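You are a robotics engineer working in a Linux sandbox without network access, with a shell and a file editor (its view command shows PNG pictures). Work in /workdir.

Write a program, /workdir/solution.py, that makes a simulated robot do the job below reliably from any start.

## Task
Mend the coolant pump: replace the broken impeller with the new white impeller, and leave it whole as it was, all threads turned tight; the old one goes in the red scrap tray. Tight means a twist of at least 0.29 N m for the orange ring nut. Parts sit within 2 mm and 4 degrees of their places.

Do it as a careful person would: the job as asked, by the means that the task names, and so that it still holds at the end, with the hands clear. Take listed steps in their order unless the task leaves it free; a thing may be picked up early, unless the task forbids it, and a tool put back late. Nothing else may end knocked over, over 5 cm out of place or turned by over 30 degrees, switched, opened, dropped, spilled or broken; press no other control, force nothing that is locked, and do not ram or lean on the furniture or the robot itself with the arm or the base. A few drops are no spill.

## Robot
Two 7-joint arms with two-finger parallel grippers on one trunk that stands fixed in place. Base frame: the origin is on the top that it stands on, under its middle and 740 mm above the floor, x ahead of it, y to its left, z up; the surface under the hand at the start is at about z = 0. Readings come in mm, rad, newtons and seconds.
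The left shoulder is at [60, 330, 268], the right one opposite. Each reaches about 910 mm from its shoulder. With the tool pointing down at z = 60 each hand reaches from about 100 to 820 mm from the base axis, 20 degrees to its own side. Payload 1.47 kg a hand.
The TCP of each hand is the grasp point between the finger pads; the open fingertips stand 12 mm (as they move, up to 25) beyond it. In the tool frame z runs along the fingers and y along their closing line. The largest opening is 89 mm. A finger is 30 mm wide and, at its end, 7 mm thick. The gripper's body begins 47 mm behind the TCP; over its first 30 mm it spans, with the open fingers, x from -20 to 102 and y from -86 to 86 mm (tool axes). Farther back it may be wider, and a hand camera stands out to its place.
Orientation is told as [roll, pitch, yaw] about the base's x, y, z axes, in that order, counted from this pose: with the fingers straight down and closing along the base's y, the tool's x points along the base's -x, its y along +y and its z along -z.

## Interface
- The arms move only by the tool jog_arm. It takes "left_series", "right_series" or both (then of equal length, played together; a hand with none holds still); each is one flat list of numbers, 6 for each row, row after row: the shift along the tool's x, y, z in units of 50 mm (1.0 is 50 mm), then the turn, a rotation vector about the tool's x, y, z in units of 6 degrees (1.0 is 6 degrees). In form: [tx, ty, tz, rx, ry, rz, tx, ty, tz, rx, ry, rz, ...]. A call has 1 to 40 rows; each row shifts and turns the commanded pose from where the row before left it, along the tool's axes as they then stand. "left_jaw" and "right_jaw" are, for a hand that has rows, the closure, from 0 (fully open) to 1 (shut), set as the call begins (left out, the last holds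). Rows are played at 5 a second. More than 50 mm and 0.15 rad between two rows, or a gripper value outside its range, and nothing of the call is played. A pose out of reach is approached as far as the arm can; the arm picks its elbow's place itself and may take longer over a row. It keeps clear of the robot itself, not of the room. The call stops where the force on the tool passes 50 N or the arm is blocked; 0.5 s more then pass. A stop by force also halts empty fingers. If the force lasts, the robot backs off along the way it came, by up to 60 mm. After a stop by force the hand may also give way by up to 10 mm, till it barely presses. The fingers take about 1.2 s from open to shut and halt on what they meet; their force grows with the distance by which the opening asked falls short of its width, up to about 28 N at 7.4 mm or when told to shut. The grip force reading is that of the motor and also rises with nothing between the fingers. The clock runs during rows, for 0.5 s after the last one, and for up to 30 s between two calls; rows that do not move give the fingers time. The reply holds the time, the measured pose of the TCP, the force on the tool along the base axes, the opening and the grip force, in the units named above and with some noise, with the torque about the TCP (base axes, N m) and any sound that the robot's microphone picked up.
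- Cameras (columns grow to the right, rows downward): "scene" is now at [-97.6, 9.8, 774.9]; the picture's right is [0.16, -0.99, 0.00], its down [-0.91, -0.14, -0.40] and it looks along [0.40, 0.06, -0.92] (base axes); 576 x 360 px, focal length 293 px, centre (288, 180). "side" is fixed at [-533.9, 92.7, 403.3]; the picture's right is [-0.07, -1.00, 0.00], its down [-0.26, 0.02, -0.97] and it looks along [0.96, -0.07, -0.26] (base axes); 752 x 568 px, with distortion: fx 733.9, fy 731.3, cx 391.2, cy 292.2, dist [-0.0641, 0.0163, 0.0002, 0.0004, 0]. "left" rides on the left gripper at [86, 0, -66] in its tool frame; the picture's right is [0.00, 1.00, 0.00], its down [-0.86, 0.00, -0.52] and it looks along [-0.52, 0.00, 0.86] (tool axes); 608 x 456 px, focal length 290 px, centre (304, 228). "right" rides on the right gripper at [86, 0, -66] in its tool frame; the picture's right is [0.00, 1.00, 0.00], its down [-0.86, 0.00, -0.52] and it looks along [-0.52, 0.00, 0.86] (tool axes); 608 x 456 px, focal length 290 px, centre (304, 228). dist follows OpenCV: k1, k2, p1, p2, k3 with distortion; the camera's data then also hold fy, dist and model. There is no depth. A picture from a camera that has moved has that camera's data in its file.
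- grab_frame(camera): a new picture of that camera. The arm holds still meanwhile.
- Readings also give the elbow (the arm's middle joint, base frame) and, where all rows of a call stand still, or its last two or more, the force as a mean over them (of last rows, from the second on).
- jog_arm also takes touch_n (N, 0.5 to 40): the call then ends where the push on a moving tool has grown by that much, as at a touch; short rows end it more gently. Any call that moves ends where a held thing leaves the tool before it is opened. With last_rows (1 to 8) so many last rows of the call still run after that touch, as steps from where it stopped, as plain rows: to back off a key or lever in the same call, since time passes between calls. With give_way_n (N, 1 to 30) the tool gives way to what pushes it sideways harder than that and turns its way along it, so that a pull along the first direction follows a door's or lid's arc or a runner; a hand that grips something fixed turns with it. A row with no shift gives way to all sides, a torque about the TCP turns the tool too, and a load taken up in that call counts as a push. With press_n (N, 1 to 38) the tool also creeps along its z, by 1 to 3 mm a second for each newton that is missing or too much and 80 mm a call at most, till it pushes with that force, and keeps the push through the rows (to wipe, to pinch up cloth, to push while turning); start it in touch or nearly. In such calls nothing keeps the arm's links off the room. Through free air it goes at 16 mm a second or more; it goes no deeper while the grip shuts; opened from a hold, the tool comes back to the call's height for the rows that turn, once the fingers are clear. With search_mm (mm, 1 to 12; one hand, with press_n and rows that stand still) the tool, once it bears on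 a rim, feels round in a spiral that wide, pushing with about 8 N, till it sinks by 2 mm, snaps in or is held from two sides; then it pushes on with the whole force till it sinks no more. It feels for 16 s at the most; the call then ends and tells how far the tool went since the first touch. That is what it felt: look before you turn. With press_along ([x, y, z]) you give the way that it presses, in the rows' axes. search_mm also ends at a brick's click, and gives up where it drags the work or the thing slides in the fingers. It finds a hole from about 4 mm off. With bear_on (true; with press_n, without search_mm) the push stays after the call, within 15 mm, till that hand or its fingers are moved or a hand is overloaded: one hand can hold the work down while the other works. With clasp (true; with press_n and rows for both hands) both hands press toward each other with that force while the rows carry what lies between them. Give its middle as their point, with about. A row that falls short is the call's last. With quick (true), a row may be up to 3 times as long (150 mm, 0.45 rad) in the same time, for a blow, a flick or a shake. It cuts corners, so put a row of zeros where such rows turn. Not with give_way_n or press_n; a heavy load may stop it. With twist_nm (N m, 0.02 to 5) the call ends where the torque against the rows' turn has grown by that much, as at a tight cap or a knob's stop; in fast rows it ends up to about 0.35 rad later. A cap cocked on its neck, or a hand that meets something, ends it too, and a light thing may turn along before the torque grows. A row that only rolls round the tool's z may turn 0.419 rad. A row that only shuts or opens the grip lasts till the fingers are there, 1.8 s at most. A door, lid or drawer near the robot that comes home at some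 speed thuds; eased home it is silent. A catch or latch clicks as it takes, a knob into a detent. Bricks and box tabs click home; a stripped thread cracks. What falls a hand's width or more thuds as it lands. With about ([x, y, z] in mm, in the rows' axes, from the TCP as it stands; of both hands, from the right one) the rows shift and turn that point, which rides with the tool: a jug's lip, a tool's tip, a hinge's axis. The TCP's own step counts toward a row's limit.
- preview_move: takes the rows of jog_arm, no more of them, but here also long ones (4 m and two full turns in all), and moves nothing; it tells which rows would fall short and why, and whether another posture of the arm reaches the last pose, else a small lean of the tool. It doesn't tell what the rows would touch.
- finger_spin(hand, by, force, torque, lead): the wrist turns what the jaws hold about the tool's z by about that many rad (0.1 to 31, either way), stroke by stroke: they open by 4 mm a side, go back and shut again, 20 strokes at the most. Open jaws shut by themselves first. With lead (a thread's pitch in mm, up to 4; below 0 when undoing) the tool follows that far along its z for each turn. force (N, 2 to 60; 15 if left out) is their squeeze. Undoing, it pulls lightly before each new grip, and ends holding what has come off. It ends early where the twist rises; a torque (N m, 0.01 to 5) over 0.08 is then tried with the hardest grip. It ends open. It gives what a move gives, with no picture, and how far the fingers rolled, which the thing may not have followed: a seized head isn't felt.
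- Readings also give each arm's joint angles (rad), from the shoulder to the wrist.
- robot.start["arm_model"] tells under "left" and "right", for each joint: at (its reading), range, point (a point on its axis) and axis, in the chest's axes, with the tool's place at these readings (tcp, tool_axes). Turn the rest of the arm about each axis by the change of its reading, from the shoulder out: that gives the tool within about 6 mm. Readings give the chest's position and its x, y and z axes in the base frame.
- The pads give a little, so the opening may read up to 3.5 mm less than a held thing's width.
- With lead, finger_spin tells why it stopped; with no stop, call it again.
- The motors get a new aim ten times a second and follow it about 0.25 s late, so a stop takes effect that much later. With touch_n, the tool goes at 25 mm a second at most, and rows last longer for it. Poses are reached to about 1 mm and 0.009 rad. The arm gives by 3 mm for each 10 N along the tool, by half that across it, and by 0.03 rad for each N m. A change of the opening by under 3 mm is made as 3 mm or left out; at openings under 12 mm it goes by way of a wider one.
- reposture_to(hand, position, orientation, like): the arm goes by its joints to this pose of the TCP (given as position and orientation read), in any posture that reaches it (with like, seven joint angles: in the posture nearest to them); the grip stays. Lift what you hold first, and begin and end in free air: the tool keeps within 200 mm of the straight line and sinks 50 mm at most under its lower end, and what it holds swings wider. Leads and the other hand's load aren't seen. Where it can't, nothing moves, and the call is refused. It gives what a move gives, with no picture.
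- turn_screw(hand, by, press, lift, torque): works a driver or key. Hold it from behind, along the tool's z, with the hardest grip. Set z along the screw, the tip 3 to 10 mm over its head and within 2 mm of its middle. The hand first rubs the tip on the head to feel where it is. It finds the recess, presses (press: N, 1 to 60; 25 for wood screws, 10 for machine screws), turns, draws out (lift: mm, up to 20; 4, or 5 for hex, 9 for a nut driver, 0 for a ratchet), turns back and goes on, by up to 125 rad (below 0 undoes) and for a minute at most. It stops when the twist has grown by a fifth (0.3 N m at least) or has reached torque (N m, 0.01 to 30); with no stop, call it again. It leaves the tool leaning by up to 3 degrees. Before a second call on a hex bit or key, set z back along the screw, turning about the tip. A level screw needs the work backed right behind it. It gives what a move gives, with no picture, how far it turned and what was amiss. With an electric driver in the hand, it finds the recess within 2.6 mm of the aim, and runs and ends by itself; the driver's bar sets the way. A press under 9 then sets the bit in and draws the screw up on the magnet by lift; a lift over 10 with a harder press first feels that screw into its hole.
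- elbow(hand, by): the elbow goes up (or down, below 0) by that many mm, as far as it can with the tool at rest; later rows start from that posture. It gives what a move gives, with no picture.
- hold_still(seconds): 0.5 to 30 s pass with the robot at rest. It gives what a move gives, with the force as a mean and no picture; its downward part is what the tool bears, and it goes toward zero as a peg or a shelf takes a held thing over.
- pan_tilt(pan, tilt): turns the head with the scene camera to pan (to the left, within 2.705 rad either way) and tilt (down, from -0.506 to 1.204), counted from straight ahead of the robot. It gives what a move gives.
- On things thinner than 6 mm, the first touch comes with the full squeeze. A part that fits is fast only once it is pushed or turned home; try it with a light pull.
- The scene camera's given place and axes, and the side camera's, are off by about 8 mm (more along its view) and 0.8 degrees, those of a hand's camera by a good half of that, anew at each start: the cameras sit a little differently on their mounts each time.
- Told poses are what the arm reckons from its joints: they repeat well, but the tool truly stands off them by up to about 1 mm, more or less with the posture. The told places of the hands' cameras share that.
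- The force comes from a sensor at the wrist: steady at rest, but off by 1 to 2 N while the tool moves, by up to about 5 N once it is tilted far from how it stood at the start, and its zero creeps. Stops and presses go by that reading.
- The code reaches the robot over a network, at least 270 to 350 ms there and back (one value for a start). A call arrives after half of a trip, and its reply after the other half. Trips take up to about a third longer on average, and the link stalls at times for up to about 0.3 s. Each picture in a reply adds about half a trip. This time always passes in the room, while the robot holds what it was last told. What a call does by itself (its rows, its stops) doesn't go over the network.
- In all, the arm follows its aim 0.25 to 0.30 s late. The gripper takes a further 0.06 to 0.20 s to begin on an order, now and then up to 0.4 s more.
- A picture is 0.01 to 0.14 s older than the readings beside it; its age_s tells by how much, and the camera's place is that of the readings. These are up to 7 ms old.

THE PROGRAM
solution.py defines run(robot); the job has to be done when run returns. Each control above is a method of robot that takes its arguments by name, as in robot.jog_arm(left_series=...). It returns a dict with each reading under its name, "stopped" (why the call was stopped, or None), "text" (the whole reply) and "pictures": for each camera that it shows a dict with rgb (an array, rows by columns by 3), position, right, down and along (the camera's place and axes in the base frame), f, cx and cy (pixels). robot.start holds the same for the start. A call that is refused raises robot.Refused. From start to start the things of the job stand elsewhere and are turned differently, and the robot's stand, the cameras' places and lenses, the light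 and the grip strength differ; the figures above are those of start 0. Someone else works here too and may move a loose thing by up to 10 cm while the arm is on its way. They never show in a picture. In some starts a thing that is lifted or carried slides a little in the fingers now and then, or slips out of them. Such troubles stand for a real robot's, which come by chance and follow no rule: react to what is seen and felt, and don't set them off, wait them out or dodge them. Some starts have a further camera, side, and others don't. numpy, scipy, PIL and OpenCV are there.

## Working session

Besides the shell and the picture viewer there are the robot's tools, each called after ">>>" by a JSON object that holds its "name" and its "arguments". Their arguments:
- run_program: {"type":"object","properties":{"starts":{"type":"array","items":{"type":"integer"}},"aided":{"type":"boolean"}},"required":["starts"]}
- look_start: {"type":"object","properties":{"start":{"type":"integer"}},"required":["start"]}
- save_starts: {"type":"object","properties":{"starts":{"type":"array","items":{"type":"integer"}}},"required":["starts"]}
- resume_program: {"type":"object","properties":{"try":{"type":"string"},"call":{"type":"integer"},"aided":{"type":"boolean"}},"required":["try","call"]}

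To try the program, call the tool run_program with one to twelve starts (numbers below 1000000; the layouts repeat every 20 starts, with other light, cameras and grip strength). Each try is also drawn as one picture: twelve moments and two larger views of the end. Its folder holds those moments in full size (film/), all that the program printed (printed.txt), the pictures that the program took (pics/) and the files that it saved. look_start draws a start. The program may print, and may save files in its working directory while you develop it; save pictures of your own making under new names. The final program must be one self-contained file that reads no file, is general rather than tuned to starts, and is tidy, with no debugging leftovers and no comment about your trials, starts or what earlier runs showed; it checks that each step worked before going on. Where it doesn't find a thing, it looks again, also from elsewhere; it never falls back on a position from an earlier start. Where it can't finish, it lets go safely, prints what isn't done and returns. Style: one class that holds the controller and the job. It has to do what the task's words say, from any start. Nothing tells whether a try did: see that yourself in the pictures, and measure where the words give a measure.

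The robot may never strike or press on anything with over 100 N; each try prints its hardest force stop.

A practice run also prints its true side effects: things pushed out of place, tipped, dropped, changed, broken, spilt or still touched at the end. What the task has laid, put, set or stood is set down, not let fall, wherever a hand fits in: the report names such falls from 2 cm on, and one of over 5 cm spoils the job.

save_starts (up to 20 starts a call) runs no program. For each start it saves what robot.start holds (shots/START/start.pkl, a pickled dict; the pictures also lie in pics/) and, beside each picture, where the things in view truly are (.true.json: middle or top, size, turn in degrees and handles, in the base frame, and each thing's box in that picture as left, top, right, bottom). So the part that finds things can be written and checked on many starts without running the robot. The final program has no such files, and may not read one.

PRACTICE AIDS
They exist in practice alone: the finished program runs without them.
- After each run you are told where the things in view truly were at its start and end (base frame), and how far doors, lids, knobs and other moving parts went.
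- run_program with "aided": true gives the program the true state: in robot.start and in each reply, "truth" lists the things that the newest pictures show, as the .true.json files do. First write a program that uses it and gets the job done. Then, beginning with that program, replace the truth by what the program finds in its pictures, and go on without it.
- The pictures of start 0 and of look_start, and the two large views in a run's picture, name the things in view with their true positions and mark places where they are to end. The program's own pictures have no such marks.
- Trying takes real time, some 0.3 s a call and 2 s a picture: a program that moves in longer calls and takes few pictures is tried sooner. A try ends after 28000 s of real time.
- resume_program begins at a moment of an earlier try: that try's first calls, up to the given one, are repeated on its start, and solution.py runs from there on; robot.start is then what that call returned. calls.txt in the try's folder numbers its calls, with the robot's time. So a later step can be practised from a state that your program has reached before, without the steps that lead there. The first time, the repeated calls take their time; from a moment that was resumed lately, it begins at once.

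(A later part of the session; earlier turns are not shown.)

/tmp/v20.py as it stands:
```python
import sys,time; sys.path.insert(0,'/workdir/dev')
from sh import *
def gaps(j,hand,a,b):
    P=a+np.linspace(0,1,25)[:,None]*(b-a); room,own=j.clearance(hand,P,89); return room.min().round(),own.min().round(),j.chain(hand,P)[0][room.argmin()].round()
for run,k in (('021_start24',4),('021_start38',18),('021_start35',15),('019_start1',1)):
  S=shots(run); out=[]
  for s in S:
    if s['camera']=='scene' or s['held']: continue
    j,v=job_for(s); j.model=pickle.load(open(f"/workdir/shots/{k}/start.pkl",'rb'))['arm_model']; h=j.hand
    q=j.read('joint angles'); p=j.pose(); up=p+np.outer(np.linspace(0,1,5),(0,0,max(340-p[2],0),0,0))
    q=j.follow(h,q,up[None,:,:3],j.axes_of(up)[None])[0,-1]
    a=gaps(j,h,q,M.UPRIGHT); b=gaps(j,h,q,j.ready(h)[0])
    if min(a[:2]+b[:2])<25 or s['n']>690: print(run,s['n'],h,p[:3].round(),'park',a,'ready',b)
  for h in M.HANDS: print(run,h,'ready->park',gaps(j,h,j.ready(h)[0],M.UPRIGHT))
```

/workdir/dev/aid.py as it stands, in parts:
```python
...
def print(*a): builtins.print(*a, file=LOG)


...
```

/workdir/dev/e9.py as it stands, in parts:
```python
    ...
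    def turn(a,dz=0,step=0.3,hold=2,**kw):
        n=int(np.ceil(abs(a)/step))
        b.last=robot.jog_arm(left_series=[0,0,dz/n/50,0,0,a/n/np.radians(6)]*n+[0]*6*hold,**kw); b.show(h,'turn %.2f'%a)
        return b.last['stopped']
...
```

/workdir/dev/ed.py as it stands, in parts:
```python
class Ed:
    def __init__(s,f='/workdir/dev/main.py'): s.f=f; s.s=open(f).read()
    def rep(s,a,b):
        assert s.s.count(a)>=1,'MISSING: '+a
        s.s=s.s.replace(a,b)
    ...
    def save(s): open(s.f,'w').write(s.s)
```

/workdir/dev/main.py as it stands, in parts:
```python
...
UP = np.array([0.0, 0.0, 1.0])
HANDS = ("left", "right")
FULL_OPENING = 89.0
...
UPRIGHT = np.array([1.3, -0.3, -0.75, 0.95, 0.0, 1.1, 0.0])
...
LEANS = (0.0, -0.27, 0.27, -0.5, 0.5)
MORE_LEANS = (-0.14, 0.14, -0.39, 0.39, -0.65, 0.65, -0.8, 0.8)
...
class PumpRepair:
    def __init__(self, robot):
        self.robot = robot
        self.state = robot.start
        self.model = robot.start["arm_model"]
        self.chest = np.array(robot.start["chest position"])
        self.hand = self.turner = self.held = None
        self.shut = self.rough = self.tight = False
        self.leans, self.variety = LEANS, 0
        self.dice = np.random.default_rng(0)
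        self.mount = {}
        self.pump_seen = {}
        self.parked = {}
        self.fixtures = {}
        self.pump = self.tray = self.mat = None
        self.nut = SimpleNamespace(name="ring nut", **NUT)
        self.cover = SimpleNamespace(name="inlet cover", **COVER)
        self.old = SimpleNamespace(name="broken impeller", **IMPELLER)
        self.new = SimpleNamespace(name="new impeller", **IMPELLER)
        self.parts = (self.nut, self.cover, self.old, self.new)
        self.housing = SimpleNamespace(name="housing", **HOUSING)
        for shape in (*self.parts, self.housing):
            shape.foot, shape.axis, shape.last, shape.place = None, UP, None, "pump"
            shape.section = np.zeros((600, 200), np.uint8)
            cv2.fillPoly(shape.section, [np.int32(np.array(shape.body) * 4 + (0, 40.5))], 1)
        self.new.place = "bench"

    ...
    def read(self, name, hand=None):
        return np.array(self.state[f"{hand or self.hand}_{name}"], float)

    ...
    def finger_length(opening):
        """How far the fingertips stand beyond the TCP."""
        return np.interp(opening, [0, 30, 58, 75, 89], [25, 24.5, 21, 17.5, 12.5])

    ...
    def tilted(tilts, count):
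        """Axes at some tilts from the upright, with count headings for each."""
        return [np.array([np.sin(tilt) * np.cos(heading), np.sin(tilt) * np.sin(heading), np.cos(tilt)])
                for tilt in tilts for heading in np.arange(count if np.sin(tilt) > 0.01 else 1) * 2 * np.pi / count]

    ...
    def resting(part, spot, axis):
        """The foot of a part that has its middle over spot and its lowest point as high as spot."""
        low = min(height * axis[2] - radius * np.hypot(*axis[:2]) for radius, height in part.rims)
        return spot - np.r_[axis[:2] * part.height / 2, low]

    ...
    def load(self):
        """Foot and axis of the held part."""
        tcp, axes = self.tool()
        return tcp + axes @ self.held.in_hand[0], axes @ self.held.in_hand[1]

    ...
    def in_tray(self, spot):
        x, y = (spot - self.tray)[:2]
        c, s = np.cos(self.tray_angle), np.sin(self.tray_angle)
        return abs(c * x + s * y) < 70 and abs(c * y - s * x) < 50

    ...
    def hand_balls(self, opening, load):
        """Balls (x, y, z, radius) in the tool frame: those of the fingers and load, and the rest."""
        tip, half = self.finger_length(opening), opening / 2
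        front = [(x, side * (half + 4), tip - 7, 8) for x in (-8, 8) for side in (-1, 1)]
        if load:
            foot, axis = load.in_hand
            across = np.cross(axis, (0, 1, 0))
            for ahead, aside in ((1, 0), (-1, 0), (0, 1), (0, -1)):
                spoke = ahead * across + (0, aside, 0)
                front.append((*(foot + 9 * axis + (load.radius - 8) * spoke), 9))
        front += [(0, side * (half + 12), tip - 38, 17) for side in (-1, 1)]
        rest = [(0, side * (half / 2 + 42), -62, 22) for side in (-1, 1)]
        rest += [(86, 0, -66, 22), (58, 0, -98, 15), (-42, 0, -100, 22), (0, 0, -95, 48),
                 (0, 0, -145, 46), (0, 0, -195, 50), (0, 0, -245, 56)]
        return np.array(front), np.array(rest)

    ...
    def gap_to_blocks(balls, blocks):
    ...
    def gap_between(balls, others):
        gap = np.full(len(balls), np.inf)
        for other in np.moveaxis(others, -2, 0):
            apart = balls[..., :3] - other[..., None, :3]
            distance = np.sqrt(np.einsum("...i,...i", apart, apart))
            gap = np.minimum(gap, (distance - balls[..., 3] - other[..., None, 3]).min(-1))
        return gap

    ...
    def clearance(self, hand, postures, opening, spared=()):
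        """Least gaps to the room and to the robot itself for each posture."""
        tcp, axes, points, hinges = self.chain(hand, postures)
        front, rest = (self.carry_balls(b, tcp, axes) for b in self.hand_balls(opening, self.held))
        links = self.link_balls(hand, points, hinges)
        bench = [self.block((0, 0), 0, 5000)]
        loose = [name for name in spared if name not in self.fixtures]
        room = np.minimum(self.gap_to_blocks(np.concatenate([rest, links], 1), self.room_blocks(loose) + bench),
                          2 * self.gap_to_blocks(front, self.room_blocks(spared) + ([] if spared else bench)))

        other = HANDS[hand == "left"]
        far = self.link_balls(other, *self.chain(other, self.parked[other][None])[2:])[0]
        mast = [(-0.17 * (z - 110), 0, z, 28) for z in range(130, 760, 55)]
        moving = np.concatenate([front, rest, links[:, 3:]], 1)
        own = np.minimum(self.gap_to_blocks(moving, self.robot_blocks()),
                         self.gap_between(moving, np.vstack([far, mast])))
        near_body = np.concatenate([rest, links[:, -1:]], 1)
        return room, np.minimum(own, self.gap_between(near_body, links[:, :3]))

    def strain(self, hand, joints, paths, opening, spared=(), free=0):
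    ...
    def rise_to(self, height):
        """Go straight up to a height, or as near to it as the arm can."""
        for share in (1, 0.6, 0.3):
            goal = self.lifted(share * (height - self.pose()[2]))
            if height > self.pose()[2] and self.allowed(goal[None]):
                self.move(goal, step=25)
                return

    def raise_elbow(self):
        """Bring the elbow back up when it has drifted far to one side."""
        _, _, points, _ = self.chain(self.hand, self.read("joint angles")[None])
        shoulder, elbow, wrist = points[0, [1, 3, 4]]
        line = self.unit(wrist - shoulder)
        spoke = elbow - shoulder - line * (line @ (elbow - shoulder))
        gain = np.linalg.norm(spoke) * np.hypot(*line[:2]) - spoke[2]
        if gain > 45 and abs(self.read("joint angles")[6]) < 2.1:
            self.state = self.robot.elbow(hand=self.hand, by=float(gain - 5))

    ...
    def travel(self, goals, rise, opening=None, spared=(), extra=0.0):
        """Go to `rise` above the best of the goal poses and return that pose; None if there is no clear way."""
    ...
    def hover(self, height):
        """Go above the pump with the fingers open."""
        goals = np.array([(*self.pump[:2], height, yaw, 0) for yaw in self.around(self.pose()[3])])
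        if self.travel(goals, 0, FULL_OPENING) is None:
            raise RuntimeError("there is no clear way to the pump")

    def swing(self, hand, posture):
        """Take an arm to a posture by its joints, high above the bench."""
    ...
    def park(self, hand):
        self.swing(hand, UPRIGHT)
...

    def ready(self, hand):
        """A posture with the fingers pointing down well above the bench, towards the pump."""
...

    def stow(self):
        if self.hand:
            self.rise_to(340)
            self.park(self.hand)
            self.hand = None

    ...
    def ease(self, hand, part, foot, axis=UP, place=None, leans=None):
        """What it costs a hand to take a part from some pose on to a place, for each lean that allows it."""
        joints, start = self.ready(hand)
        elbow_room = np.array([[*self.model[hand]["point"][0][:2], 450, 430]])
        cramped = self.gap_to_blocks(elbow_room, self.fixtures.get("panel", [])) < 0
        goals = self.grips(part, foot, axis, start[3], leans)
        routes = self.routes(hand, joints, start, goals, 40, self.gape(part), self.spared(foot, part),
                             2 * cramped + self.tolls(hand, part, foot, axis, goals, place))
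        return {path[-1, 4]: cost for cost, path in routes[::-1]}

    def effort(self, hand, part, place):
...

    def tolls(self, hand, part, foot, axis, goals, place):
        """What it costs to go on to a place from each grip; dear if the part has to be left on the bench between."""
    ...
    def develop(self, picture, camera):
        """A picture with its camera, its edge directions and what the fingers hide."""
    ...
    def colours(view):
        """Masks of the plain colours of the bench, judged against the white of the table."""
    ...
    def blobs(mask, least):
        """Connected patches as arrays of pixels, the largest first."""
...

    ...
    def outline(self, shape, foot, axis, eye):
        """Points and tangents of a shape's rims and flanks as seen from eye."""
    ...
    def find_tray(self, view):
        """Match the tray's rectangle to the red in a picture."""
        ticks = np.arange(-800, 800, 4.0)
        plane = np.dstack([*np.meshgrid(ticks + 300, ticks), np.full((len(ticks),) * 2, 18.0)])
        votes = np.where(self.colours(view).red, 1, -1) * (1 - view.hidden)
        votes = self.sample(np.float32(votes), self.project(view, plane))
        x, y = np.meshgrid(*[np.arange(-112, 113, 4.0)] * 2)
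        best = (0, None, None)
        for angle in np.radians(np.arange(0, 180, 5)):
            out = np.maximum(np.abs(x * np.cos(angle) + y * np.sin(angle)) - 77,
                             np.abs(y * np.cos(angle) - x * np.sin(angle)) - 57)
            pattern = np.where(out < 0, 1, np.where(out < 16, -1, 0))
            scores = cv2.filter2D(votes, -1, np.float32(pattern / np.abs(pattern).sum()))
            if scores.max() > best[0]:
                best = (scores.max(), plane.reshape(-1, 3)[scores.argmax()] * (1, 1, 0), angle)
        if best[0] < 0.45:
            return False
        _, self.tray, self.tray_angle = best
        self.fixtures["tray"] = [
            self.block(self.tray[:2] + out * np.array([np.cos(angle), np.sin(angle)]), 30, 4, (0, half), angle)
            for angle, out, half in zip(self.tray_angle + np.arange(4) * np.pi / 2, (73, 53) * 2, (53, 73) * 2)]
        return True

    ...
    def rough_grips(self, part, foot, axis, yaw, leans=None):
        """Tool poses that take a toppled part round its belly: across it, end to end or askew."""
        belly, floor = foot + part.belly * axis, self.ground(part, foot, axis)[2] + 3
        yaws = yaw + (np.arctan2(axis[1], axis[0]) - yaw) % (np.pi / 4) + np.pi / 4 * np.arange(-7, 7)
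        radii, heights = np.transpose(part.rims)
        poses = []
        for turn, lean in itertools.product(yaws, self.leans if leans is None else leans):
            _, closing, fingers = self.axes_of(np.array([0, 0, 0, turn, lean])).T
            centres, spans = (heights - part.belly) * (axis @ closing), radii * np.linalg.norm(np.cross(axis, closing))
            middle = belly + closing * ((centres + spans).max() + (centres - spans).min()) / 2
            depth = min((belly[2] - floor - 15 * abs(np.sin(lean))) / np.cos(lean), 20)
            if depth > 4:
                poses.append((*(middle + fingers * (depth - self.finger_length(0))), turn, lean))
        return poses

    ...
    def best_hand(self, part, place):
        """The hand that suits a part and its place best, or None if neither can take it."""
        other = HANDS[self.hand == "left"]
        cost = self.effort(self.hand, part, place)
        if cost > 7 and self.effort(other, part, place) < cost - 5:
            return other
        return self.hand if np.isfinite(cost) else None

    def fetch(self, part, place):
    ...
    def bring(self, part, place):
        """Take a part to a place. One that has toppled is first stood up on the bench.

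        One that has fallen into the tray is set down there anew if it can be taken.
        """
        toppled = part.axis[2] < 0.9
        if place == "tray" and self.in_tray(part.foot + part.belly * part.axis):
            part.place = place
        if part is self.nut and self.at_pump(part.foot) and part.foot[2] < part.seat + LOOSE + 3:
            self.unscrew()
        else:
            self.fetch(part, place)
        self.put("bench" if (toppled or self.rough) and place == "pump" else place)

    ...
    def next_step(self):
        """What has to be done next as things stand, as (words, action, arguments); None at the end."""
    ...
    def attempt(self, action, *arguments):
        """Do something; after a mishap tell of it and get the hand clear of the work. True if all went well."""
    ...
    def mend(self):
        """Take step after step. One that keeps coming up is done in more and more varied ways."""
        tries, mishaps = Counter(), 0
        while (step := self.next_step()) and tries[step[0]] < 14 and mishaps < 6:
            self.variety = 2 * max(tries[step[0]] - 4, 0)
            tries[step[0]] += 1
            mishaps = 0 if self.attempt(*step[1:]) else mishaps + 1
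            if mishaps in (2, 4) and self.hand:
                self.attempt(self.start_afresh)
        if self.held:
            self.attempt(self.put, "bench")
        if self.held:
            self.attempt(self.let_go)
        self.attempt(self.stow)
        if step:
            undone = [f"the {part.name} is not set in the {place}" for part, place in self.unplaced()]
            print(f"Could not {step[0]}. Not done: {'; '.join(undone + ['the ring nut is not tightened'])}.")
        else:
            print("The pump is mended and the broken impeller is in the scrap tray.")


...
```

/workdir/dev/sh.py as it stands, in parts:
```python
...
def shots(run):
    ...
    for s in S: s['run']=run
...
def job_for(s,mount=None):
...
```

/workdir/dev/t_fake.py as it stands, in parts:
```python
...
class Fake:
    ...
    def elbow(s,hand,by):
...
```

View /tmp/b.png

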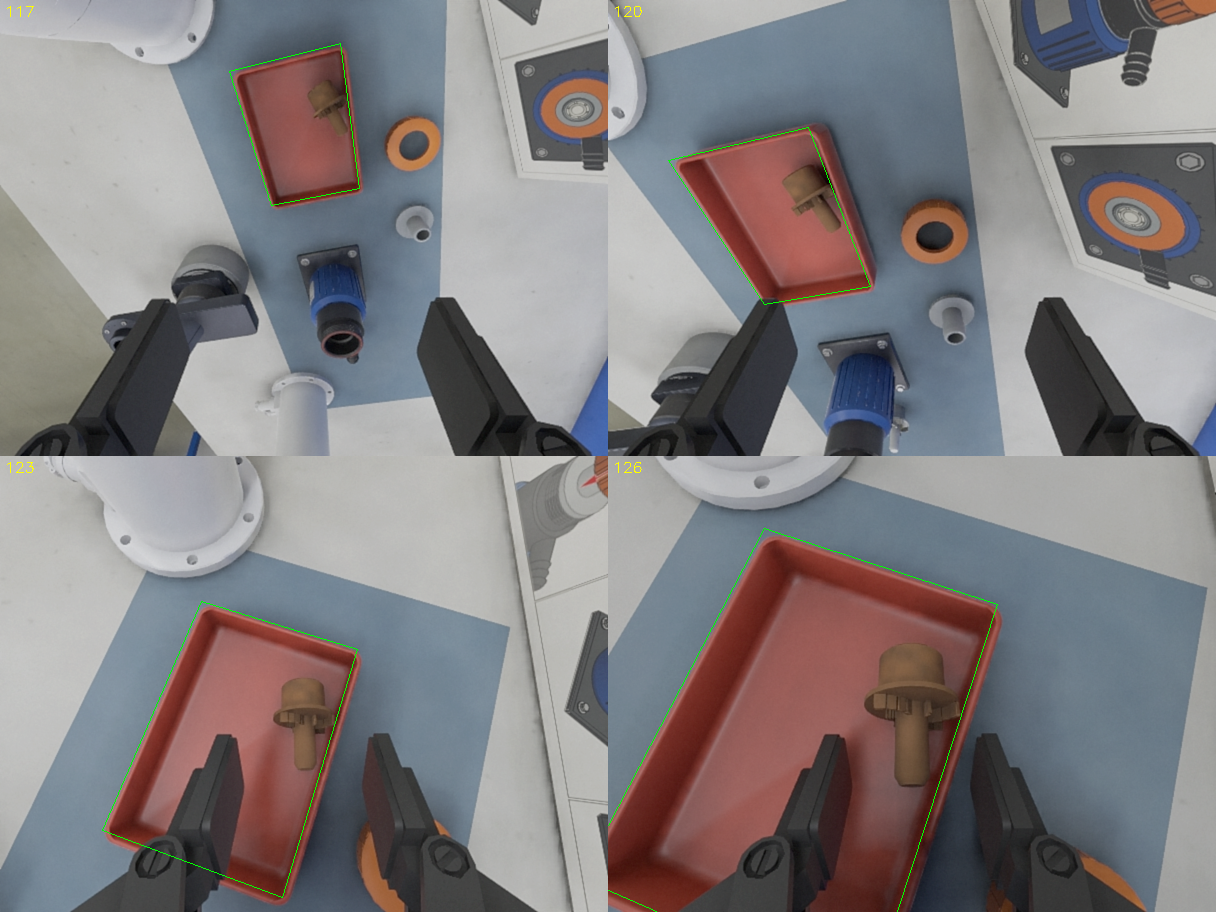

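```bash
cd /workdir; python /tmp/v20.py | grep "021_start24" | tail -9 | sed 's/np.float64//g' | cut -c1-170; cp dev/main.py dev/main_v3c.py; cat dev/ed.py; python - <<'E'
import sys; sys.path.insert(0,'dev')
from ed import Ed
e=Ed('dev/main.py')
e.rep('''        self.leans, self.variety = LEANS, 0
''','''        self.leans, self.variety, self.failures = LEANS, 0, 0
''')
e.rep('''        """Balls (x, y, z, radius) in the tool frame: those of the fingers and load, and the rest."""
        tip, half = self.finger_length(opening), opening / 2
        front = [(x, side * (half + 4), tip - 7, 8) for x in (-8, 8) for side in (-1, 1)]
''','''        """Balls (x, y, z, radius) in the tool frame: those of the fingers, their stroke and load, and the rest."""
        tip, half = self.finger_length(opening), opening / 2
        front = [(x, side * (half + 4), tip - 7, 8) for x in (-8, 8) for side in (-1, -0.45, 0.45, 1)]
''')
e.rep('''        """Least gaps to the room and to the robot itself for each posture."""
''','''        """Least gaps for each posture: to the things on the bench, and to what the arm itself has to shun.

        The arm picks its elbow's place, so its links keep further from the panel than the hand does.
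        """
''')
e.rep('''        near_body = np.concatenate([rest, links[:, -1:]], 1)
        return room, np.minimum(own, self.gap_between(near_body, links[:, :3]))
''','''        near_body = self.gap_between(np.concatenate([rest, links[:, -1:]], 1), links[:, :3])
        return room, np.min([own, near_body, self.gap_to_blocks(links, self.fixtures.get("panel", [])) - 70], 0)

    def cramped(self, hand):
        """Whether the panel is within reach of an arm's elbow."""
        elbow_room = np.array([[*self.model[hand]["point"][0][:2], 450, 430]])
        return self.gap_to_blocks(elbow_room, self.fixtures.get("panel", [])) < 0
''')
e.rep('''        if gain > 45 and abs(self.read("joint angles")[6]) < 2.1:''','''        if gain > 45 and abs(self.read("joint angles")[6]) < 2.1 and not self.cramped(self.hand):''')
e.rep('''        """Go above the pump with the fingers open."""''','''        """Go above the pump, with the fingers open if they are empty."""''')
e.rep('''        if self.travel(goals, 0, FULL_OPENING) is None:
            raise RuntimeError("there is no clear way to the pump")''','''        if self.travel(goals, 0, None if self.held else FULL_OPENING) is None:
            raise RuntimeError("there is no clear way to the pump")''')
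e.rep('''    def stow(self):
        if self.hand:
            self.rise_to(340)
            self.park(self.hand)
''','''    def withdraw(self, posture):
        """Take the working hand up to where its arm can swing freely to a posture."""
        self.rise_to(340)
        if self.clearance(self.hand, np.linspace(self.read("joint angles"), posture, 20), FULL_OPENING)[0].min() < 0:
            self.hover(340)

    def stow(self):
        if self.hand:
            self.withdraw(UPRIGHT)
            self.park(self.hand)
''')
e.rep('''        elbow_room = np.array([[*self.model[hand]["point"][0][:2], 450, 430]])
        cramped = self.gap_to_blocks(elbow_room, self.fixtures.get("panel", [])) < 0
        goals = self.grips''','''        goals = self.grips''')
e.rep('''2 * cramped + self.tolls(''','''2 * self.cramped(hand) + self.tolls(''')
e.rep('''        """Tool poses that take a toppled part round its belly: across it, end to end or askew."""
''','''        """Tool poses that take a toppled part round its belly: across it, end to end or askew.

        In the tray, the fingers keep as far from the walls as their width allows.
        """
''')
e.rep('''        radii, heights = np.transpose(part.rims)
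        poses = []
''','''        radii, heights = np.transpose(part.rims)
        inward, poses = (self.tray - belly) * (1, 1, 0) * self.in_tray(belly), []
''')
e.rep('''            middle = belly + closing * ((centres + spans).max() + (centres - spans).min()) / 2
''','''            across = np.cross(closing, UP)
            middle = (belly + closing * ((centres + spans).max() + (centres - spans).min()) / 2
                      + across * np.clip(inward @ across / 3, -7, 7))
''')
e.rep('''        """The hand that suits a part and its place best, or None if neither can take it."""
        other = HANDS[self.hand == "left"]
        cost = self.effort(self.hand, part, place)
''','''        """The hand that suits a part and its place best, or None if neither can take it.

        One that keeps failing gives the other a turn.
        """
        other = HANDS[self.hand == "left"]
        cost = self.effort(self.hand, part, place) + 20 * (self.failures > 2)
''')
e.rep('''        if place == "tray" and self.in_tray(part.foot + part.belly * part.axis):
''','''        if place == "tray" and self.in_tray(part.foot + part.belly * part.axis) and self.failures > 2:
''')
e.rep('''        self.rise_to(340)
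        self.swing(self.hand, self.ready(self.hand)[0])
''','''        posture = self.ready(self.hand)[0]
        self.withdraw(posture)
        self.swing(self.hand, posture)
''')
e.rep('''        """Take step after step. One that keeps coming up is done in more and more varied ways."""
        tries, mishaps = Counter(), 0
        while (step := self.next_step()) and tries[step[0]] < 14 and mishaps < 6:
            self.variety = 2 * max(tries[step[0]] - 4, 0)
            tries[step[0]] += 1
            mishaps = 0 if self.attempt(*step[1:]) else mishaps + 1
            if mishaps in (2, 4) and self.hand:
                self.attempt(self.start_afresh)
        if self.held:
''','''        """Take step after step. One that fails or keeps coming up is done in more and more varied ways."""
        tries, failures = Counter(), Counter()
        while step := self.next_step():
            words, action, *arguments = step
            self.failures, self.variety = failures[words], 2 * max(tries[words] - 4, 0)
            self.leans = LEANS + MORE_LEANS if self.failures > 1 else LEANS
            if tries[words] >= 14 or self.failures >= (3 if action == self.look_for else 7):
                break
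            if self.failures in (2, 4) and self.hand:
                self.attempt(self.start_afresh)
            tries[words] += 1
            failures[words] = 0 if self.attempt(action, *arguments) else self.failures + 1
        if self.held:
''')
e.save()
E
python dev/t_fake.py 3 2>&1 | tail -20
```

```text
021_start24 690 right [101.  77. 280.] park ((23.0), (56.0), array([ 475., -209.,  871.])) ready ((155.0), (56.0), array([160.,   1., 341.]))
021_start24 693 right [ -54. -170.  280.] park ((23.0), (19.0), array([ 475., -209.,  871.])) ready ((60.0), (-4.0), array([ -54., -170.,  340.]))
021_start24 696 right [ 72.  48. 280.] park ((23.0), (48.0), array([ 475., -209.,  871.])) ready ((155.0), (48.0), array([160.,   1., 341.]))
021_start24 699 right [425.  84. 280.] park ((23.0), (165.0), array([ 475., -209.,  871.])) ready ((155.0), (100.0), array([160.,   1., 341.]))
021_start24 702 right [ 394. -193.  280.] park ((19.0), (169.0), array([ 501., -185.,  782.])) ready ((103.0), (100.0), array([ 394., -193.,  340.]))
021_start24 705 right [157. 191. 281.] park ((23.0), (80.0), array([ 475., -209.,  871.])) ready ((155.0), (80.0), array([160.,   1., 341.]))
021_start24 708 right [ 154. -469.  277.] park ((-34.0), (110.0), array([ 398., -386.,  602.])) ready ((31.0), (100.0), array([ 167., -457.,  348.]))
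021_start24 left ready->park ((206.0), (92.0), array([153.,  -3., 341.]))
021_start24 right ready->park ((23.0), (100.0), array([ 475., -209.,  871.]))
class Ed:
    def __init__(s,f='/workdir/dev/main.py'): s.f=f; s.s=open(f).read()
    def rep(s,a,b):
        assert s.s.count(a)>=1,'MISSING: '+a
        s.s=s.s.replace(a,b)
    def cut(s,a,b,new):
        i=s.s.index(a); j=s.s.index(b,i); s.s=s.s[:i]+new+s.s[j:]
    def save(s): open(s.f,'w').write(s.s)
START 3
r [170, 0] c1.5  | W 309 | W 309 | W 309 | W 309 | r [289, 150] c0.8  | r [170, 0] c0.0  | r [289, 45] c0.9  | r [170, 0] c2.3  | r [170, 220] c0.8  | r [198, -134] c6.1 t-28 | r [173, -1] c1.5 t-28 | r [289, 45] c2.1  | r [170, 0] c-0.2  | r [289, 150] c2.2  | r [170, 0] c-0.2  | r [170, 0] c0.6  | W 321 | W 321 | W 321 | W 309 | W 309 | W 321 | The pump is mended and the broken impeller is in the scrap tray.
time 303 cpu 20
```

```bash
cd /workdir; python - <<'E'
import sys; sys.path.insert(0,'dev')
from sh import *
for k in (0,2,4,13,10,15,19):
    d=pickle.load(open(f'shots/{k}/start.pkl','rb'))
    if 'side' not in d['pictures']: continue
    try: s=shots(f'019_start{k}')[3]
    except Exception: continue
    j,v=job_for(s); b=j.fixtures['panel'][0]; n=np.array([-np.sin(b[2]),np.cos(b[2]),0]); n*=np.sign(n[:2]@b[:2]); off=n[:2]@b[:2]-500+25
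    p=d['pictures']['side']; vv=j.develop(p,'side'); m=j.colours(vv).blue; B=j.blobs(m,3000)
    if not B: continue
    px=B[0]; rays=np.c_[(px-vv.centre)/vv.f,np.ones(len(px))]@vv.axes.T; t=(off-vv.eye@n)/(rays@n); P=vv.eye+rays*t[:,None]
    print(k,np.percentile(P[:,2],[1,90,97,99,99.9]).round(),'top row',px[:,1].min())
E
```

```text
0 [  0. 392. 422. 428. 432.] top row 72
2 [ -3. 503. 538. 546. 551.] top row 82
4 [ 16. 434. 517. 529. 539.] top row 0
13 [  4. 484. 532. 542. 547.] top row 67
10 [ 23. 387. 418. 428. 432.] top row 72
15 [1017. 1271. 1303. 1316. 1327.] top row 396
19 [ 894. 1103. 1131. 1147. 1157.] top row 435
```

```bash
cd /workdir; python - <<'E'
import sys; sys.path.insert(0,'dev')
from ed import Ed
e=Ed('dev/main.py')
e.rep('''        if self.clearance(self.hand, np.linspace(self.read("joint angles"), posture, 20), FULL_OPENING)[0].min() < 0:
            self.hover(340)
''','''        gaps = self.clearance(self.hand, np.linspace(self.read("joint angles"), posture, 20), FULL_OPENING)[0]
        if gaps.min() < min(gaps[-1], 25):
            self.hover(340)
''')
e.save()
E
cat > /tmp/v21.py <<'E'
import sys,time; sys.path.insert(0,'/workdir/dev')
from sh import *
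s=[x for x in shots('021_start35') if x['n']==123][0]
j,v=job_for(s); j.model=pickle.load(open("/workdir/shots/15/start.pkl",'rb'))['arm_model']
p=j.old; print(p.foot,p.axis)
rng=np.random.default_rng(0)
def test(foot,axis):
    p.foot,p.axis=foot,axis; out=[]
    for rough in (False,True):
        j.rough=rough; j.leans=M.LEANS+M.MORE_LEANS*rough; t=time.time()
        out.append([round(float(j.effort(h,p,'tray')),1) for h in M.HANDS])
        if np.isfinite(out[-1]).any(): break
    return out
print(test(p.foot,p.axis))
for i in range(24):
    ax=j.tilted([1.31],24)[rng.integers(24)]
    while True:
        spot=j.tray+(rng.uniform(-52,52),rng.uniform(-72,72),4); foot=j.resting(p,spot,ax)
        P,_=j.outline(p,foot,ax,spot+(0,1,300)); d=np.abs(P-j.tray)[:,:2].max(0)
        if d[0]<51 and d[1]<71 and (d[0]>46 or d[1]>66): break
    print((spot-j.tray).round(),ax.round(2),test(foot,ax))
E
python /tmp/v21.py
```

```text
[197.77 213.66  17.41] [ 0.31 -0.92  0.25]
[[inf, inf], [inf, inf]]
[ 31. -39.   4.] [ 0.48 -0.84  0.26] [[inf, inf], [inf, inf]]
[ 18. -43.   4.] [-0.68 -0.68  0.26] [[inf, inf], [inf, inf]]
[27. -0.  4.] [-0.   -0.97  0.26] [[inf, inf], [38.6, 34.4]]
[ 3. 41.  4.] [ 0.84 -0.48  0.26] [[inf, inf], [inf, inf]]
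[24. 30.  4.] [0.93 0.25 0.26] [[inf, inf], [inf, inf]]
[-28.  43.   4.] [-0.68  0.68  0.26] [[inf, inf], [inf, inf]]
[27.  2.  4.] [0.68 0.68 0.26] [[inf, inf], [39.6, 36.1]]
[-19. -46.   4.] [ 0.84 -0.48  0.26] [[inf, inf], [inf, inf]]
[29. -2.  4.] [0.   0.97 0.26] [[inf, inf], [39.7, 35.6]]
[-18.  43.   4.] [ 0.68 -0.68  0.26] [[10.5, 10.3]]
[ 0. 36.  4.] [-0.25 -0.93  0.26] [[14.4, 12.4]]
[30.  8.  4.] [0.25 0.93 0.26] [[inf, inf], [inf, inf]]
[22. 31.  4.] [-0.48 -0.84  0.26] [[inf, 27.1]]
[-11. -39.   4.] [0.25 0.93 0.26] [[25.7, 12.3]]
[18. 38.  4.] [-0.84 -0.48  0.26] [[inf, 13.1]]
[ 20. -44.   4.] [-0.25 -0.93  0.26] [[inf, inf], [inf, inf]]
[14. 42.  4.] [-0.48  0.84  0.26] [[inf, inf], [inf, inf]]
[-20.   7.   4.] [ 0.93 -0.25  0.26] [[7.7, 6.7]]
[-7. 49.  4.] [ 0.93 -0.25  0.26] [[inf, inf], [inf, inf]]
[-23.  33.   4.] [-0.84 -0.48  0.26] [[inf, inf], [inf, inf]]
[ -3. -41.   4.] [-0.25 -0.93  0.26] [[inf, inf], [inf, inf]]
[ -7. -52.   4.] [-0.93 -0.25  0.26] [[inf, inf], [inf, inf]]
[-29.  37.   4.] [-0.25  0.93  0.26] [[inf, inf], [inf, inf]]
[ 8. 43.  4.] [-0.68 -0.68  0.26] [[inf, 11.0]]
```

```bash
cd /workdir; cat > /tmp/v21.py <<'E'
import sys,time; sys.path.insert(0,'/workdir/dev')
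from sh import *
s=[x for x in shots('021_start35') if x['n']==123][0]
j,v=job_for(s); j.model=pickle.load(open("/workdir/shots/15/start.pkl",'rb'))['arm_model']
p=j.old; first=(p.foot,p.axis); j.nut.foot=j.nut.foot+(60,0,0)
rng=np.random.default_rng(0)
def test(foot,axis):
    p.foot,p.axis=foot,axis
    for rough in (False,True):
        j.rough=rough; j.leans=M.LEANS+M.MORE_LEANS*rough
        if np.isfinite(j.effort('right',p,'tray')): return 'SR'[rough]
    return '-'
C=[first]
for i in range(24):
    ax=j.tilted([1.31],24)[rng.integers(24)]
    while True:
        spot=j.tray+(rng.uniform(-52,52),rng.uniform(-72,72),4); foot=j.resting(p,spot,ax)
        P,_=j.outline(p,foot,ax,spot+(0,1,300)); d=np.abs(P-j.tray)[:,:2].max(0)
        if d[0]<51 and d[1]<71 and (d[0]>46 or d[1]>66): break
    C.append((foot,ax))
for r,o,ro in ((4,50,70),(1,50,70),(1,30,70),(1,30,60),(-1,26,60)):
    for b in j.fixtures['tray']: b[5]=r
    p.opening=o; M.ROUGH_OPENING=ro
    print(r,o,ro,''.join(test(*c) for c in C),flush=True)
E
time python /tmp/v21.py
```

```text
4 50 70 ---R---R-RSS-SSS--S-----S
1 50 70 R--RS--R-RSSRSSS--S--R--S
1 30 70 R--RS--R-RSSRSSS--S--R--S
1 30 60 R--RSR-R-RSSRSSS--S--RRRS
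-1 26 60 R--SSR-R-RSSRSSS--SS-RRRS
real	2m42.795s
user	2m40.174s
sys	0m2.732s
```

```bash
cd /workdir; python - <<'E'
import sys; sys.path.insert(0,'dev')
from ed import Ed
e=Ed('dev/main.py')
e.rep('''np.sin(angle)]), 30, 4, (0, half), angle)''','''np.sin(angle)]), 30, 1.5, (0, half), angle)''')
e.save()
E
awk 'length>120' dev/main.py; python dev/t_fake.py 4 2>&1 | tail -3 | cut -c1-400; cat dev/mk.sh; bash dev/mk.sh 2 0,1,2,3,4,5 5 mix
```

```text
START 4
l [156, -14] c1.6  | W 309 | W 309 | W 309 | W 309 | l [313, -18] c0.8  | l [156, -14] c0.1  | l [163, -168] c0.7  | l [156, -14] c2.4  | l [312, 142] c0.9  | l [117, 118] c6.4 t15 | l [157, -13] c1.2 t15 | l [163, -168] c2.6  | l [156, -14] c-0.2  | l [313, -18] c2.3  | l [156, -14] c-0.1  | l [156, -14] c0.6  | W 321 | W 321 | W 321 | W 309 | W 309 | W 321 | The pump is mended and the broken imp
time 300 cpu 20
#!/bin/bash
# mk.sh DROPS WHICH SEED MODE(mix|pump|near)
cd /workdir; (cat dev/main.py; echo "DROPS, WHICH, SEED, MODE = ${1:-0}, [${2:-0,1,2,3,4,5}], ${3:-0}, '${4:-mix}'"; cat dev/aid.py) > solution.py; python3 -c "import ast;ast.parse(open('solution.py').read())"
```

>>> {"name": "run_program", "arguments": {"starts": [24,35,38,40,41,42,43,44,45,46,47,49], "aided": true}}

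```text
start 24: the program ran to its end; ended at 629 s after 471 calls; force stops 0; side effects: none; picture: runs/022_start24/film.png
truly, at the start (base frame, mm): white impeller middle [117.0, 117.0, 27.0], turned -39.0 degrees; grey inlet cover middle [156.0, -14.0, 135.0], turned -135.0 degrees; orange ring nut middle [156.0, -14.0, 120.0], turned -135.0 degrees; red scrap tray top [311.0, 141.0, 4.0], turned -135.0 degrees; red scrap tray middle [311.0, 141.0, 15.0], turned -135.0 degrees; leaflet middle [599.0, 106.0, 133.0], turned -122.0 degrees
truly, at the end (base frame, mm): white impeller middle [156.0, -14.0, 111.0], turned -33.0 degrees; grey inlet cover middle [156.0, -14.0, 135.0], turned 164.0 degrees; orange ring nut middle [102.0, 242.0, 9.0], turned -100.0 degrees; broken impeller middle [316.0, 144.0, 31.0], turned -165.0 degrees; red scrap tray top [311.0, 141.0, 4.0], turned -135.0 degrees
NOT DONE 629

start 35: the program ran to its end; ended at 823 s after 425 calls; force stops 0; side effects: cp worn was dropped, not set down; picture: runs/022_start35/film.png
truly, at the start (base frame, mm): white impeller middle [181.0, -161.0, 27.0], turned -61.0 degrees; grey inlet cover middle [170.0, -50.0, 135.0], turned -90.0 degrees; orange ring nut middle [170.0, -50.0, 120.0], turned -90.0 degrees; red scrap tray top [170.0, 170.0, 4.0], turned -90.0 degrees; leaflet middle [446.0, 292.0, 133.0], turned -72.0 degrees; red scrap tray middle [170.0, 170.0, 15.0], turned -90.0 degrees
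truly, at the end (base frame, mm): white impeller middle [170.0, -51.0, 111.0], turned -55.0 degrees; grey inlet cover middle [171.0, -50.0, 135.0], turned -91.0 degrees; orange ring nut middle [170.0, -50.0, 120.0], turned -71.0 degrees; broken impeller middle [212.0, 177.0, 29.0], turned -94.0 degrees; red scrap tray top [173.0, 170.0, 4.0], turned -90.0 degrees
done 822

start 38: the program ran to its end; ended at 658 s after 329 calls; force stops 0; side effects: none; picture: runs/022_start38/film.png
truly, at the start (base frame, mm): white impeller middle [310.0, -117.0, 27.0], turned -110.0 degrees; grey inlet cover middle [170.0, -50.0, 135.0], turned -90.0 degrees; orange ring nut middle [170.0, -50.0, 120.0], turned -90.0 degrees; red scrap tray top [170.0, 170.0, 4.0], turned -90.0 degrees; leaflet middle [494.0, 220.0, 133.0], turned -81.0 degrees; red scrap tray middle [170.0, 170.0, 15.0], turned -90.0 degrees
truly, at the end (base frame, mm): white impeller middle [170.0, -50.0, 111.0], turned -108.0 degrees; grey inlet cover middle [170.0, -50.0, 135.0], turned 23.0 degrees; orange ring nut middle [163.0, -39.0, 142.0], turned -41.0 degrees; broken impeller middle [168.0, 169.0, 31.0], turned -90.0 degrees; red scrap tray top [170.0, 170.0, 4.0], turned -90.0 degrees
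NOT DONE 658

start 40: the program ran to its end; ended at 813 s after 413 calls; force stops 0; side effects: none; picture: runs/022_start40/film.png
truly, at the start (base frame, mm): white impeller middle [103.0, -179.0, 27.0], turned -156.0 degrees; grey inlet cover middle [226.0, 57.0, 135.0], turned -135.0 degrees; orange ring nut middle [226.0, 57.0, 120.0], turned -135.0 degrees; red scrap tray top [382.0, 212.0, 4.0], turned -135.0 degrees; red scrap tray middle [382.0, 212.0, 15.0], turned -135.0 degrees; leaflet middle [591.0, 56.0, 133.0], turned -139.0 degrees
truly, at the end (base frame, mm): white impeller middle [226.0, 56.0, 111.0], turned -155.0 degrees; grey inlet cover middle [226.0, 57.0, 135.0], turned -140.0 degrees; orange ring nut middle [226.0, 57.0, 120.0], turned 111.0 degrees; broken impeller middle [377.0, 216.0, 24.0], turned 137.0 degrees; red scrap tray top [383.0, 213.0, 4.0], turned -135.0 degrees
done 813

start 41: the program ran to its end; ended at 593 s after 343 calls; force stops 0; side effects: none; picture: runs/022_start41/film.png
truly, at the start (base frame, mm): white impeller middle [162.0, 111.0, 27.0], turned 162.0 degrees; grey inlet cover middle [156.0, -14.0, 135.0], turned -135.0 degrees; orange ring nut middle [156.0, -14.0, 120.0], turned -135.0 degrees; red scrap tray top [311.0, 142.0, 4.0], turned -135.0 degrees; leaflet middle [562.0, 28.0, 133.0], turned -130.0 degrees; red scrap tray middle [311.0, 142.0, 15.0], turned -135.0 degrees
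truly, at the end (base frame, mm): white impeller middle [156.0, -14.0, 111.0], turned -166.0 degrees; grey inlet cover middle [156.0, -14.0, 135.0], turned -136.0 degrees; orange ring nut middle [156.0, -14.0, 120.0], turned -117.0 degrees; broken impeller middle [313.0, 143.0, 31.0], turned -161.0 degrees; red scrap tray top [314.0, 144.0, 4.0], turned -134.0 degrees
done 593

start 42: the program ran to its end; ended at 351 s after 173 calls; force stops 0; side effects: none; picture: runs/022_start42/film.png
truly, at the start (base frame, mm): white impeller middle [86.0, 87.0, 27.0], turned -14.0 degrees; grey inlet cover middle [226.0, 57.0, 135.0], turned -135.0 degrees; orange ring nut middle [226.0, 57.0, 120.0], turned -135.0 degrees; red scrap tray top [382.0, 212.0, 4.0], turned -135.0 degrees; leaflet middle [530.0, 63.0, 133.0], turned -125.0 degrees; red scrap tray middle [382.0, 212.0, 15.0], turned -135.0 degrees
truly, at the end (base frame, mm): white impeller middle [142.0, 14.0, 18.0], turned -165.0 degrees; grey inlet cover middle [167.0, -178.0, 21.0], turned -135.0 degrees; orange ring nut middle [242.0, -104.0, 9.0], turned -121.0 degrees; broken impeller middle [369.0, 215.0, 24.0], turned -142.0 degrees; red scrap tray top [383.0, 213.0, 4.0], turned -135.0 degrees
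NOT DONE 351

start 43: the program ran to its end; ended at 1580 s after 673 calls; force stops 0; side effects: none; picture: runs/022_start43/film.png
truly, at the start (base frame, mm): white impeller middle [195.0, -133.0, 27.0], turned 155.0 degrees; grey inlet cover middle [170.0, 0.0, 135.0], turned -90.0 degrees; orange ring nut middle [170.0, 0.0, 120.0], turned -90.0 degrees; red scrap tray top [170.0, 220.0, 4.0], turned -90.0 degrees; leaflet middle [450.0, 357.0, 133.0], turned -64.0 degrees; red scrap tray middle [170.0, 220.0, 15.0], turned -90.0 degrees
truly, at the end (base frame, mm): white impeller middle [170.0, 0.0, 111.0], turned 122.0 degrees; grey inlet cover middle [170.0, 0.0, 135.0], turned -89.0 degrees; orange ring nut middle [170.0, 0.0, 120.0], turned -162.0 degrees; broken impeller middle [172.0, 220.0, 31.0], turned 3.0 degrees; red scrap tray top [170.0, 220.0, 4.0], turned -90.0 degrees
done 1580

start 44: the program ran to its end; ended at 761 s after 412 calls; force stops 0; side effects: none; picture: runs/022_start44/film.png
truly, at the start (base frame, mm): white impeller middle [117.0, 117.0, 27.0], turned -39.0 degrees; grey inlet cover middle [156.0, -14.0, 135.0], turned -135.0 degrees; orange ring nut middle [156.0, -14.0, 120.0], turned -135.0 degrees; red scrap tray top [311.0, 141.0, 4.0], turned -135.0 degrees; red scrap tray middle [311.0, 141.0, 15.0], turned -135.0 degrees; leaflet middle [599.0, 106.0, 133.0], turned -122.0 degrees
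truly, at the end (base frame, mm): white impeller middle [155.0, -14.0, 111.0], turned 120.0 degrees; grey inlet cover middle [156.0, -15.0, 135.0], turned -160.0 degrees; orange ring nut middle [156.0, -14.0, 120.0], turned 22.0 degrees; broken impeller middle [316.0, 141.0, 31.0], turned 44.0 degrees; red scrap tray top [311.0, 141.0, 4.0], turned -135.0 degrees
done 761

start 45: the program ran to its end; ended at 328 s after 163 calls; force stops 0; side effects: none; picture: runs/022_start45/film.png
truly, at the start (base frame, mm): white impeller middle [55.0, -93.0, 27.0], turned 92.0 degrees; grey inlet cover middle [170.0, -150.0, 135.0], turned -90.0 degrees; orange ring nut middle [170.0, -150.0, 120.0], turned -90.0 degrees; red scrap tray top [170.0, 70.0, 4.0], turned -90.0 degrees
truly, at the end (base frame, mm): white impeller middle [102.0, -244.0, 18.0], turned 85.0 degrees; grey inlet cover middle [60.0, -242.0, 21.0], turned -171.0 degrees; orange ring nut middle [289.0, -60.0, 9.0], turned -36.0 degrees; broken impeller middle [168.0, 68.0, 31.0], turned -90.0 degrees; red scrap tray top [170.0, 70.0, 4.0], turned -90.0 degrees
NOT DONE 328

start 46: the program ran to its end; ended at 683 s after 377 calls; force stops 0; side effects: none; picture: runs/022_start46/film.png
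truly, at the start (base frame, mm): white impeller middle [173.0, -124.0, 27.0], turned 177.0 degrees; grey inlet cover middle [156.0, -14.0, 135.0], turned -135.0 degrees; orange ring nut middle [156.0, -14.0, 120.0], turned -135.0 degrees; red scrap tray top [311.0, 142.0, 4.0], turned -135.0 degrees; red scrap tray middle [311.0, 142.0, 15.0], turned -135.0 degrees; leaflet middle [598.0, 107.0, 133.0], turned -123.0 degrees
truly, at the end (base frame, mm): white impeller middle [156.0, -14.0, 111.0], turned -173.0 degrees; grey inlet cover middle [156.0, -14.0, 135.0], turned -103.0 degrees; orange ring nut middle [156.0, -14.0, 120.0], turned 41.0 degrees; broken impeller middle [314.0, 144.0, 31.0], turned -123.0 degrees; red scrap tray top [311.0, 142.0, 4.0], turned -135.0 degrees
done 682

start 47: the program ran to its end; ended at 1114 s after 617 calls; force stops 0; side effects: none; picture: runs/022_start47/film.png
truly, at the start (base frame, mm): white impeller middle [151.0, 103.0, 27.0], turned 39.0 degrees; grey inlet cover middle [156.0, -14.0, 135.0], turned -135.0 degrees; orange ring nut middle [156.0, -14.0, 120.0], turned -135.0 degrees; red scrap tray top [311.0, 142.0, 4.0], turned -135.0 degrees; red scrap tray middle [311.0, 142.0, 15.0], turned -135.0 degrees; leaflet middle [571.0, 21.0, 133.0], turned -123.0 degrees
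truly, at the end (base frame, mm): white impeller middle [156.0, -14.0, 111.0], turned 77.0 degrees; grey inlet cover middle [155.0, -14.0, 135.0], turned 79.0 degrees; orange ring nut middle [156.0, -14.0, 120.0], turned -126.0 degrees; broken impeller middle [307.0, 141.0, 31.0], turned -135.0 degrees; red scrap tray top [311.0, 142.0, 4.0], turned -135.0 degrees
done 1114

start 49: the program ran to its end; ended at 769 s after 405 calls; force stops 0; side effects: none; picture: runs/022_start49/film.png
truly, at the start (base frame, mm): white impeller middle [231.0, -103.0, 27.0], turned -12.0 degrees; grey inlet cover middle [170.0, 0.0, 135.0], turned -90.0 degrees; orange ring nut middle [170.0, 0.0, 120.0], turned -90.0 degrees; red scrap tray top [170.0, 220.0, 4.0], turned -90.0 degrees; leaflet middle [404.0, 376.0, 133.0], turned -81.0 degrees; red scrap tray middle [170.0, 220.0, 15.0], turned -90.0 degrees
truly, at the end (base frame, mm): white impeller middle [170.0, 1.0, 111.0], turned -11.0 degrees; grey inlet cover middle [170.0, 0.0, 135.0], turned 18.0 degrees; orange ring nut middle [170.0, 0.0, 120.0], turned -52.0 degrees; broken impeller middle [165.0, 228.0, 31.0], turned -120.0 degrees; red scrap tray top [170.0, 220.0, 4.0], turned -90.0 degrees
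done 769
```

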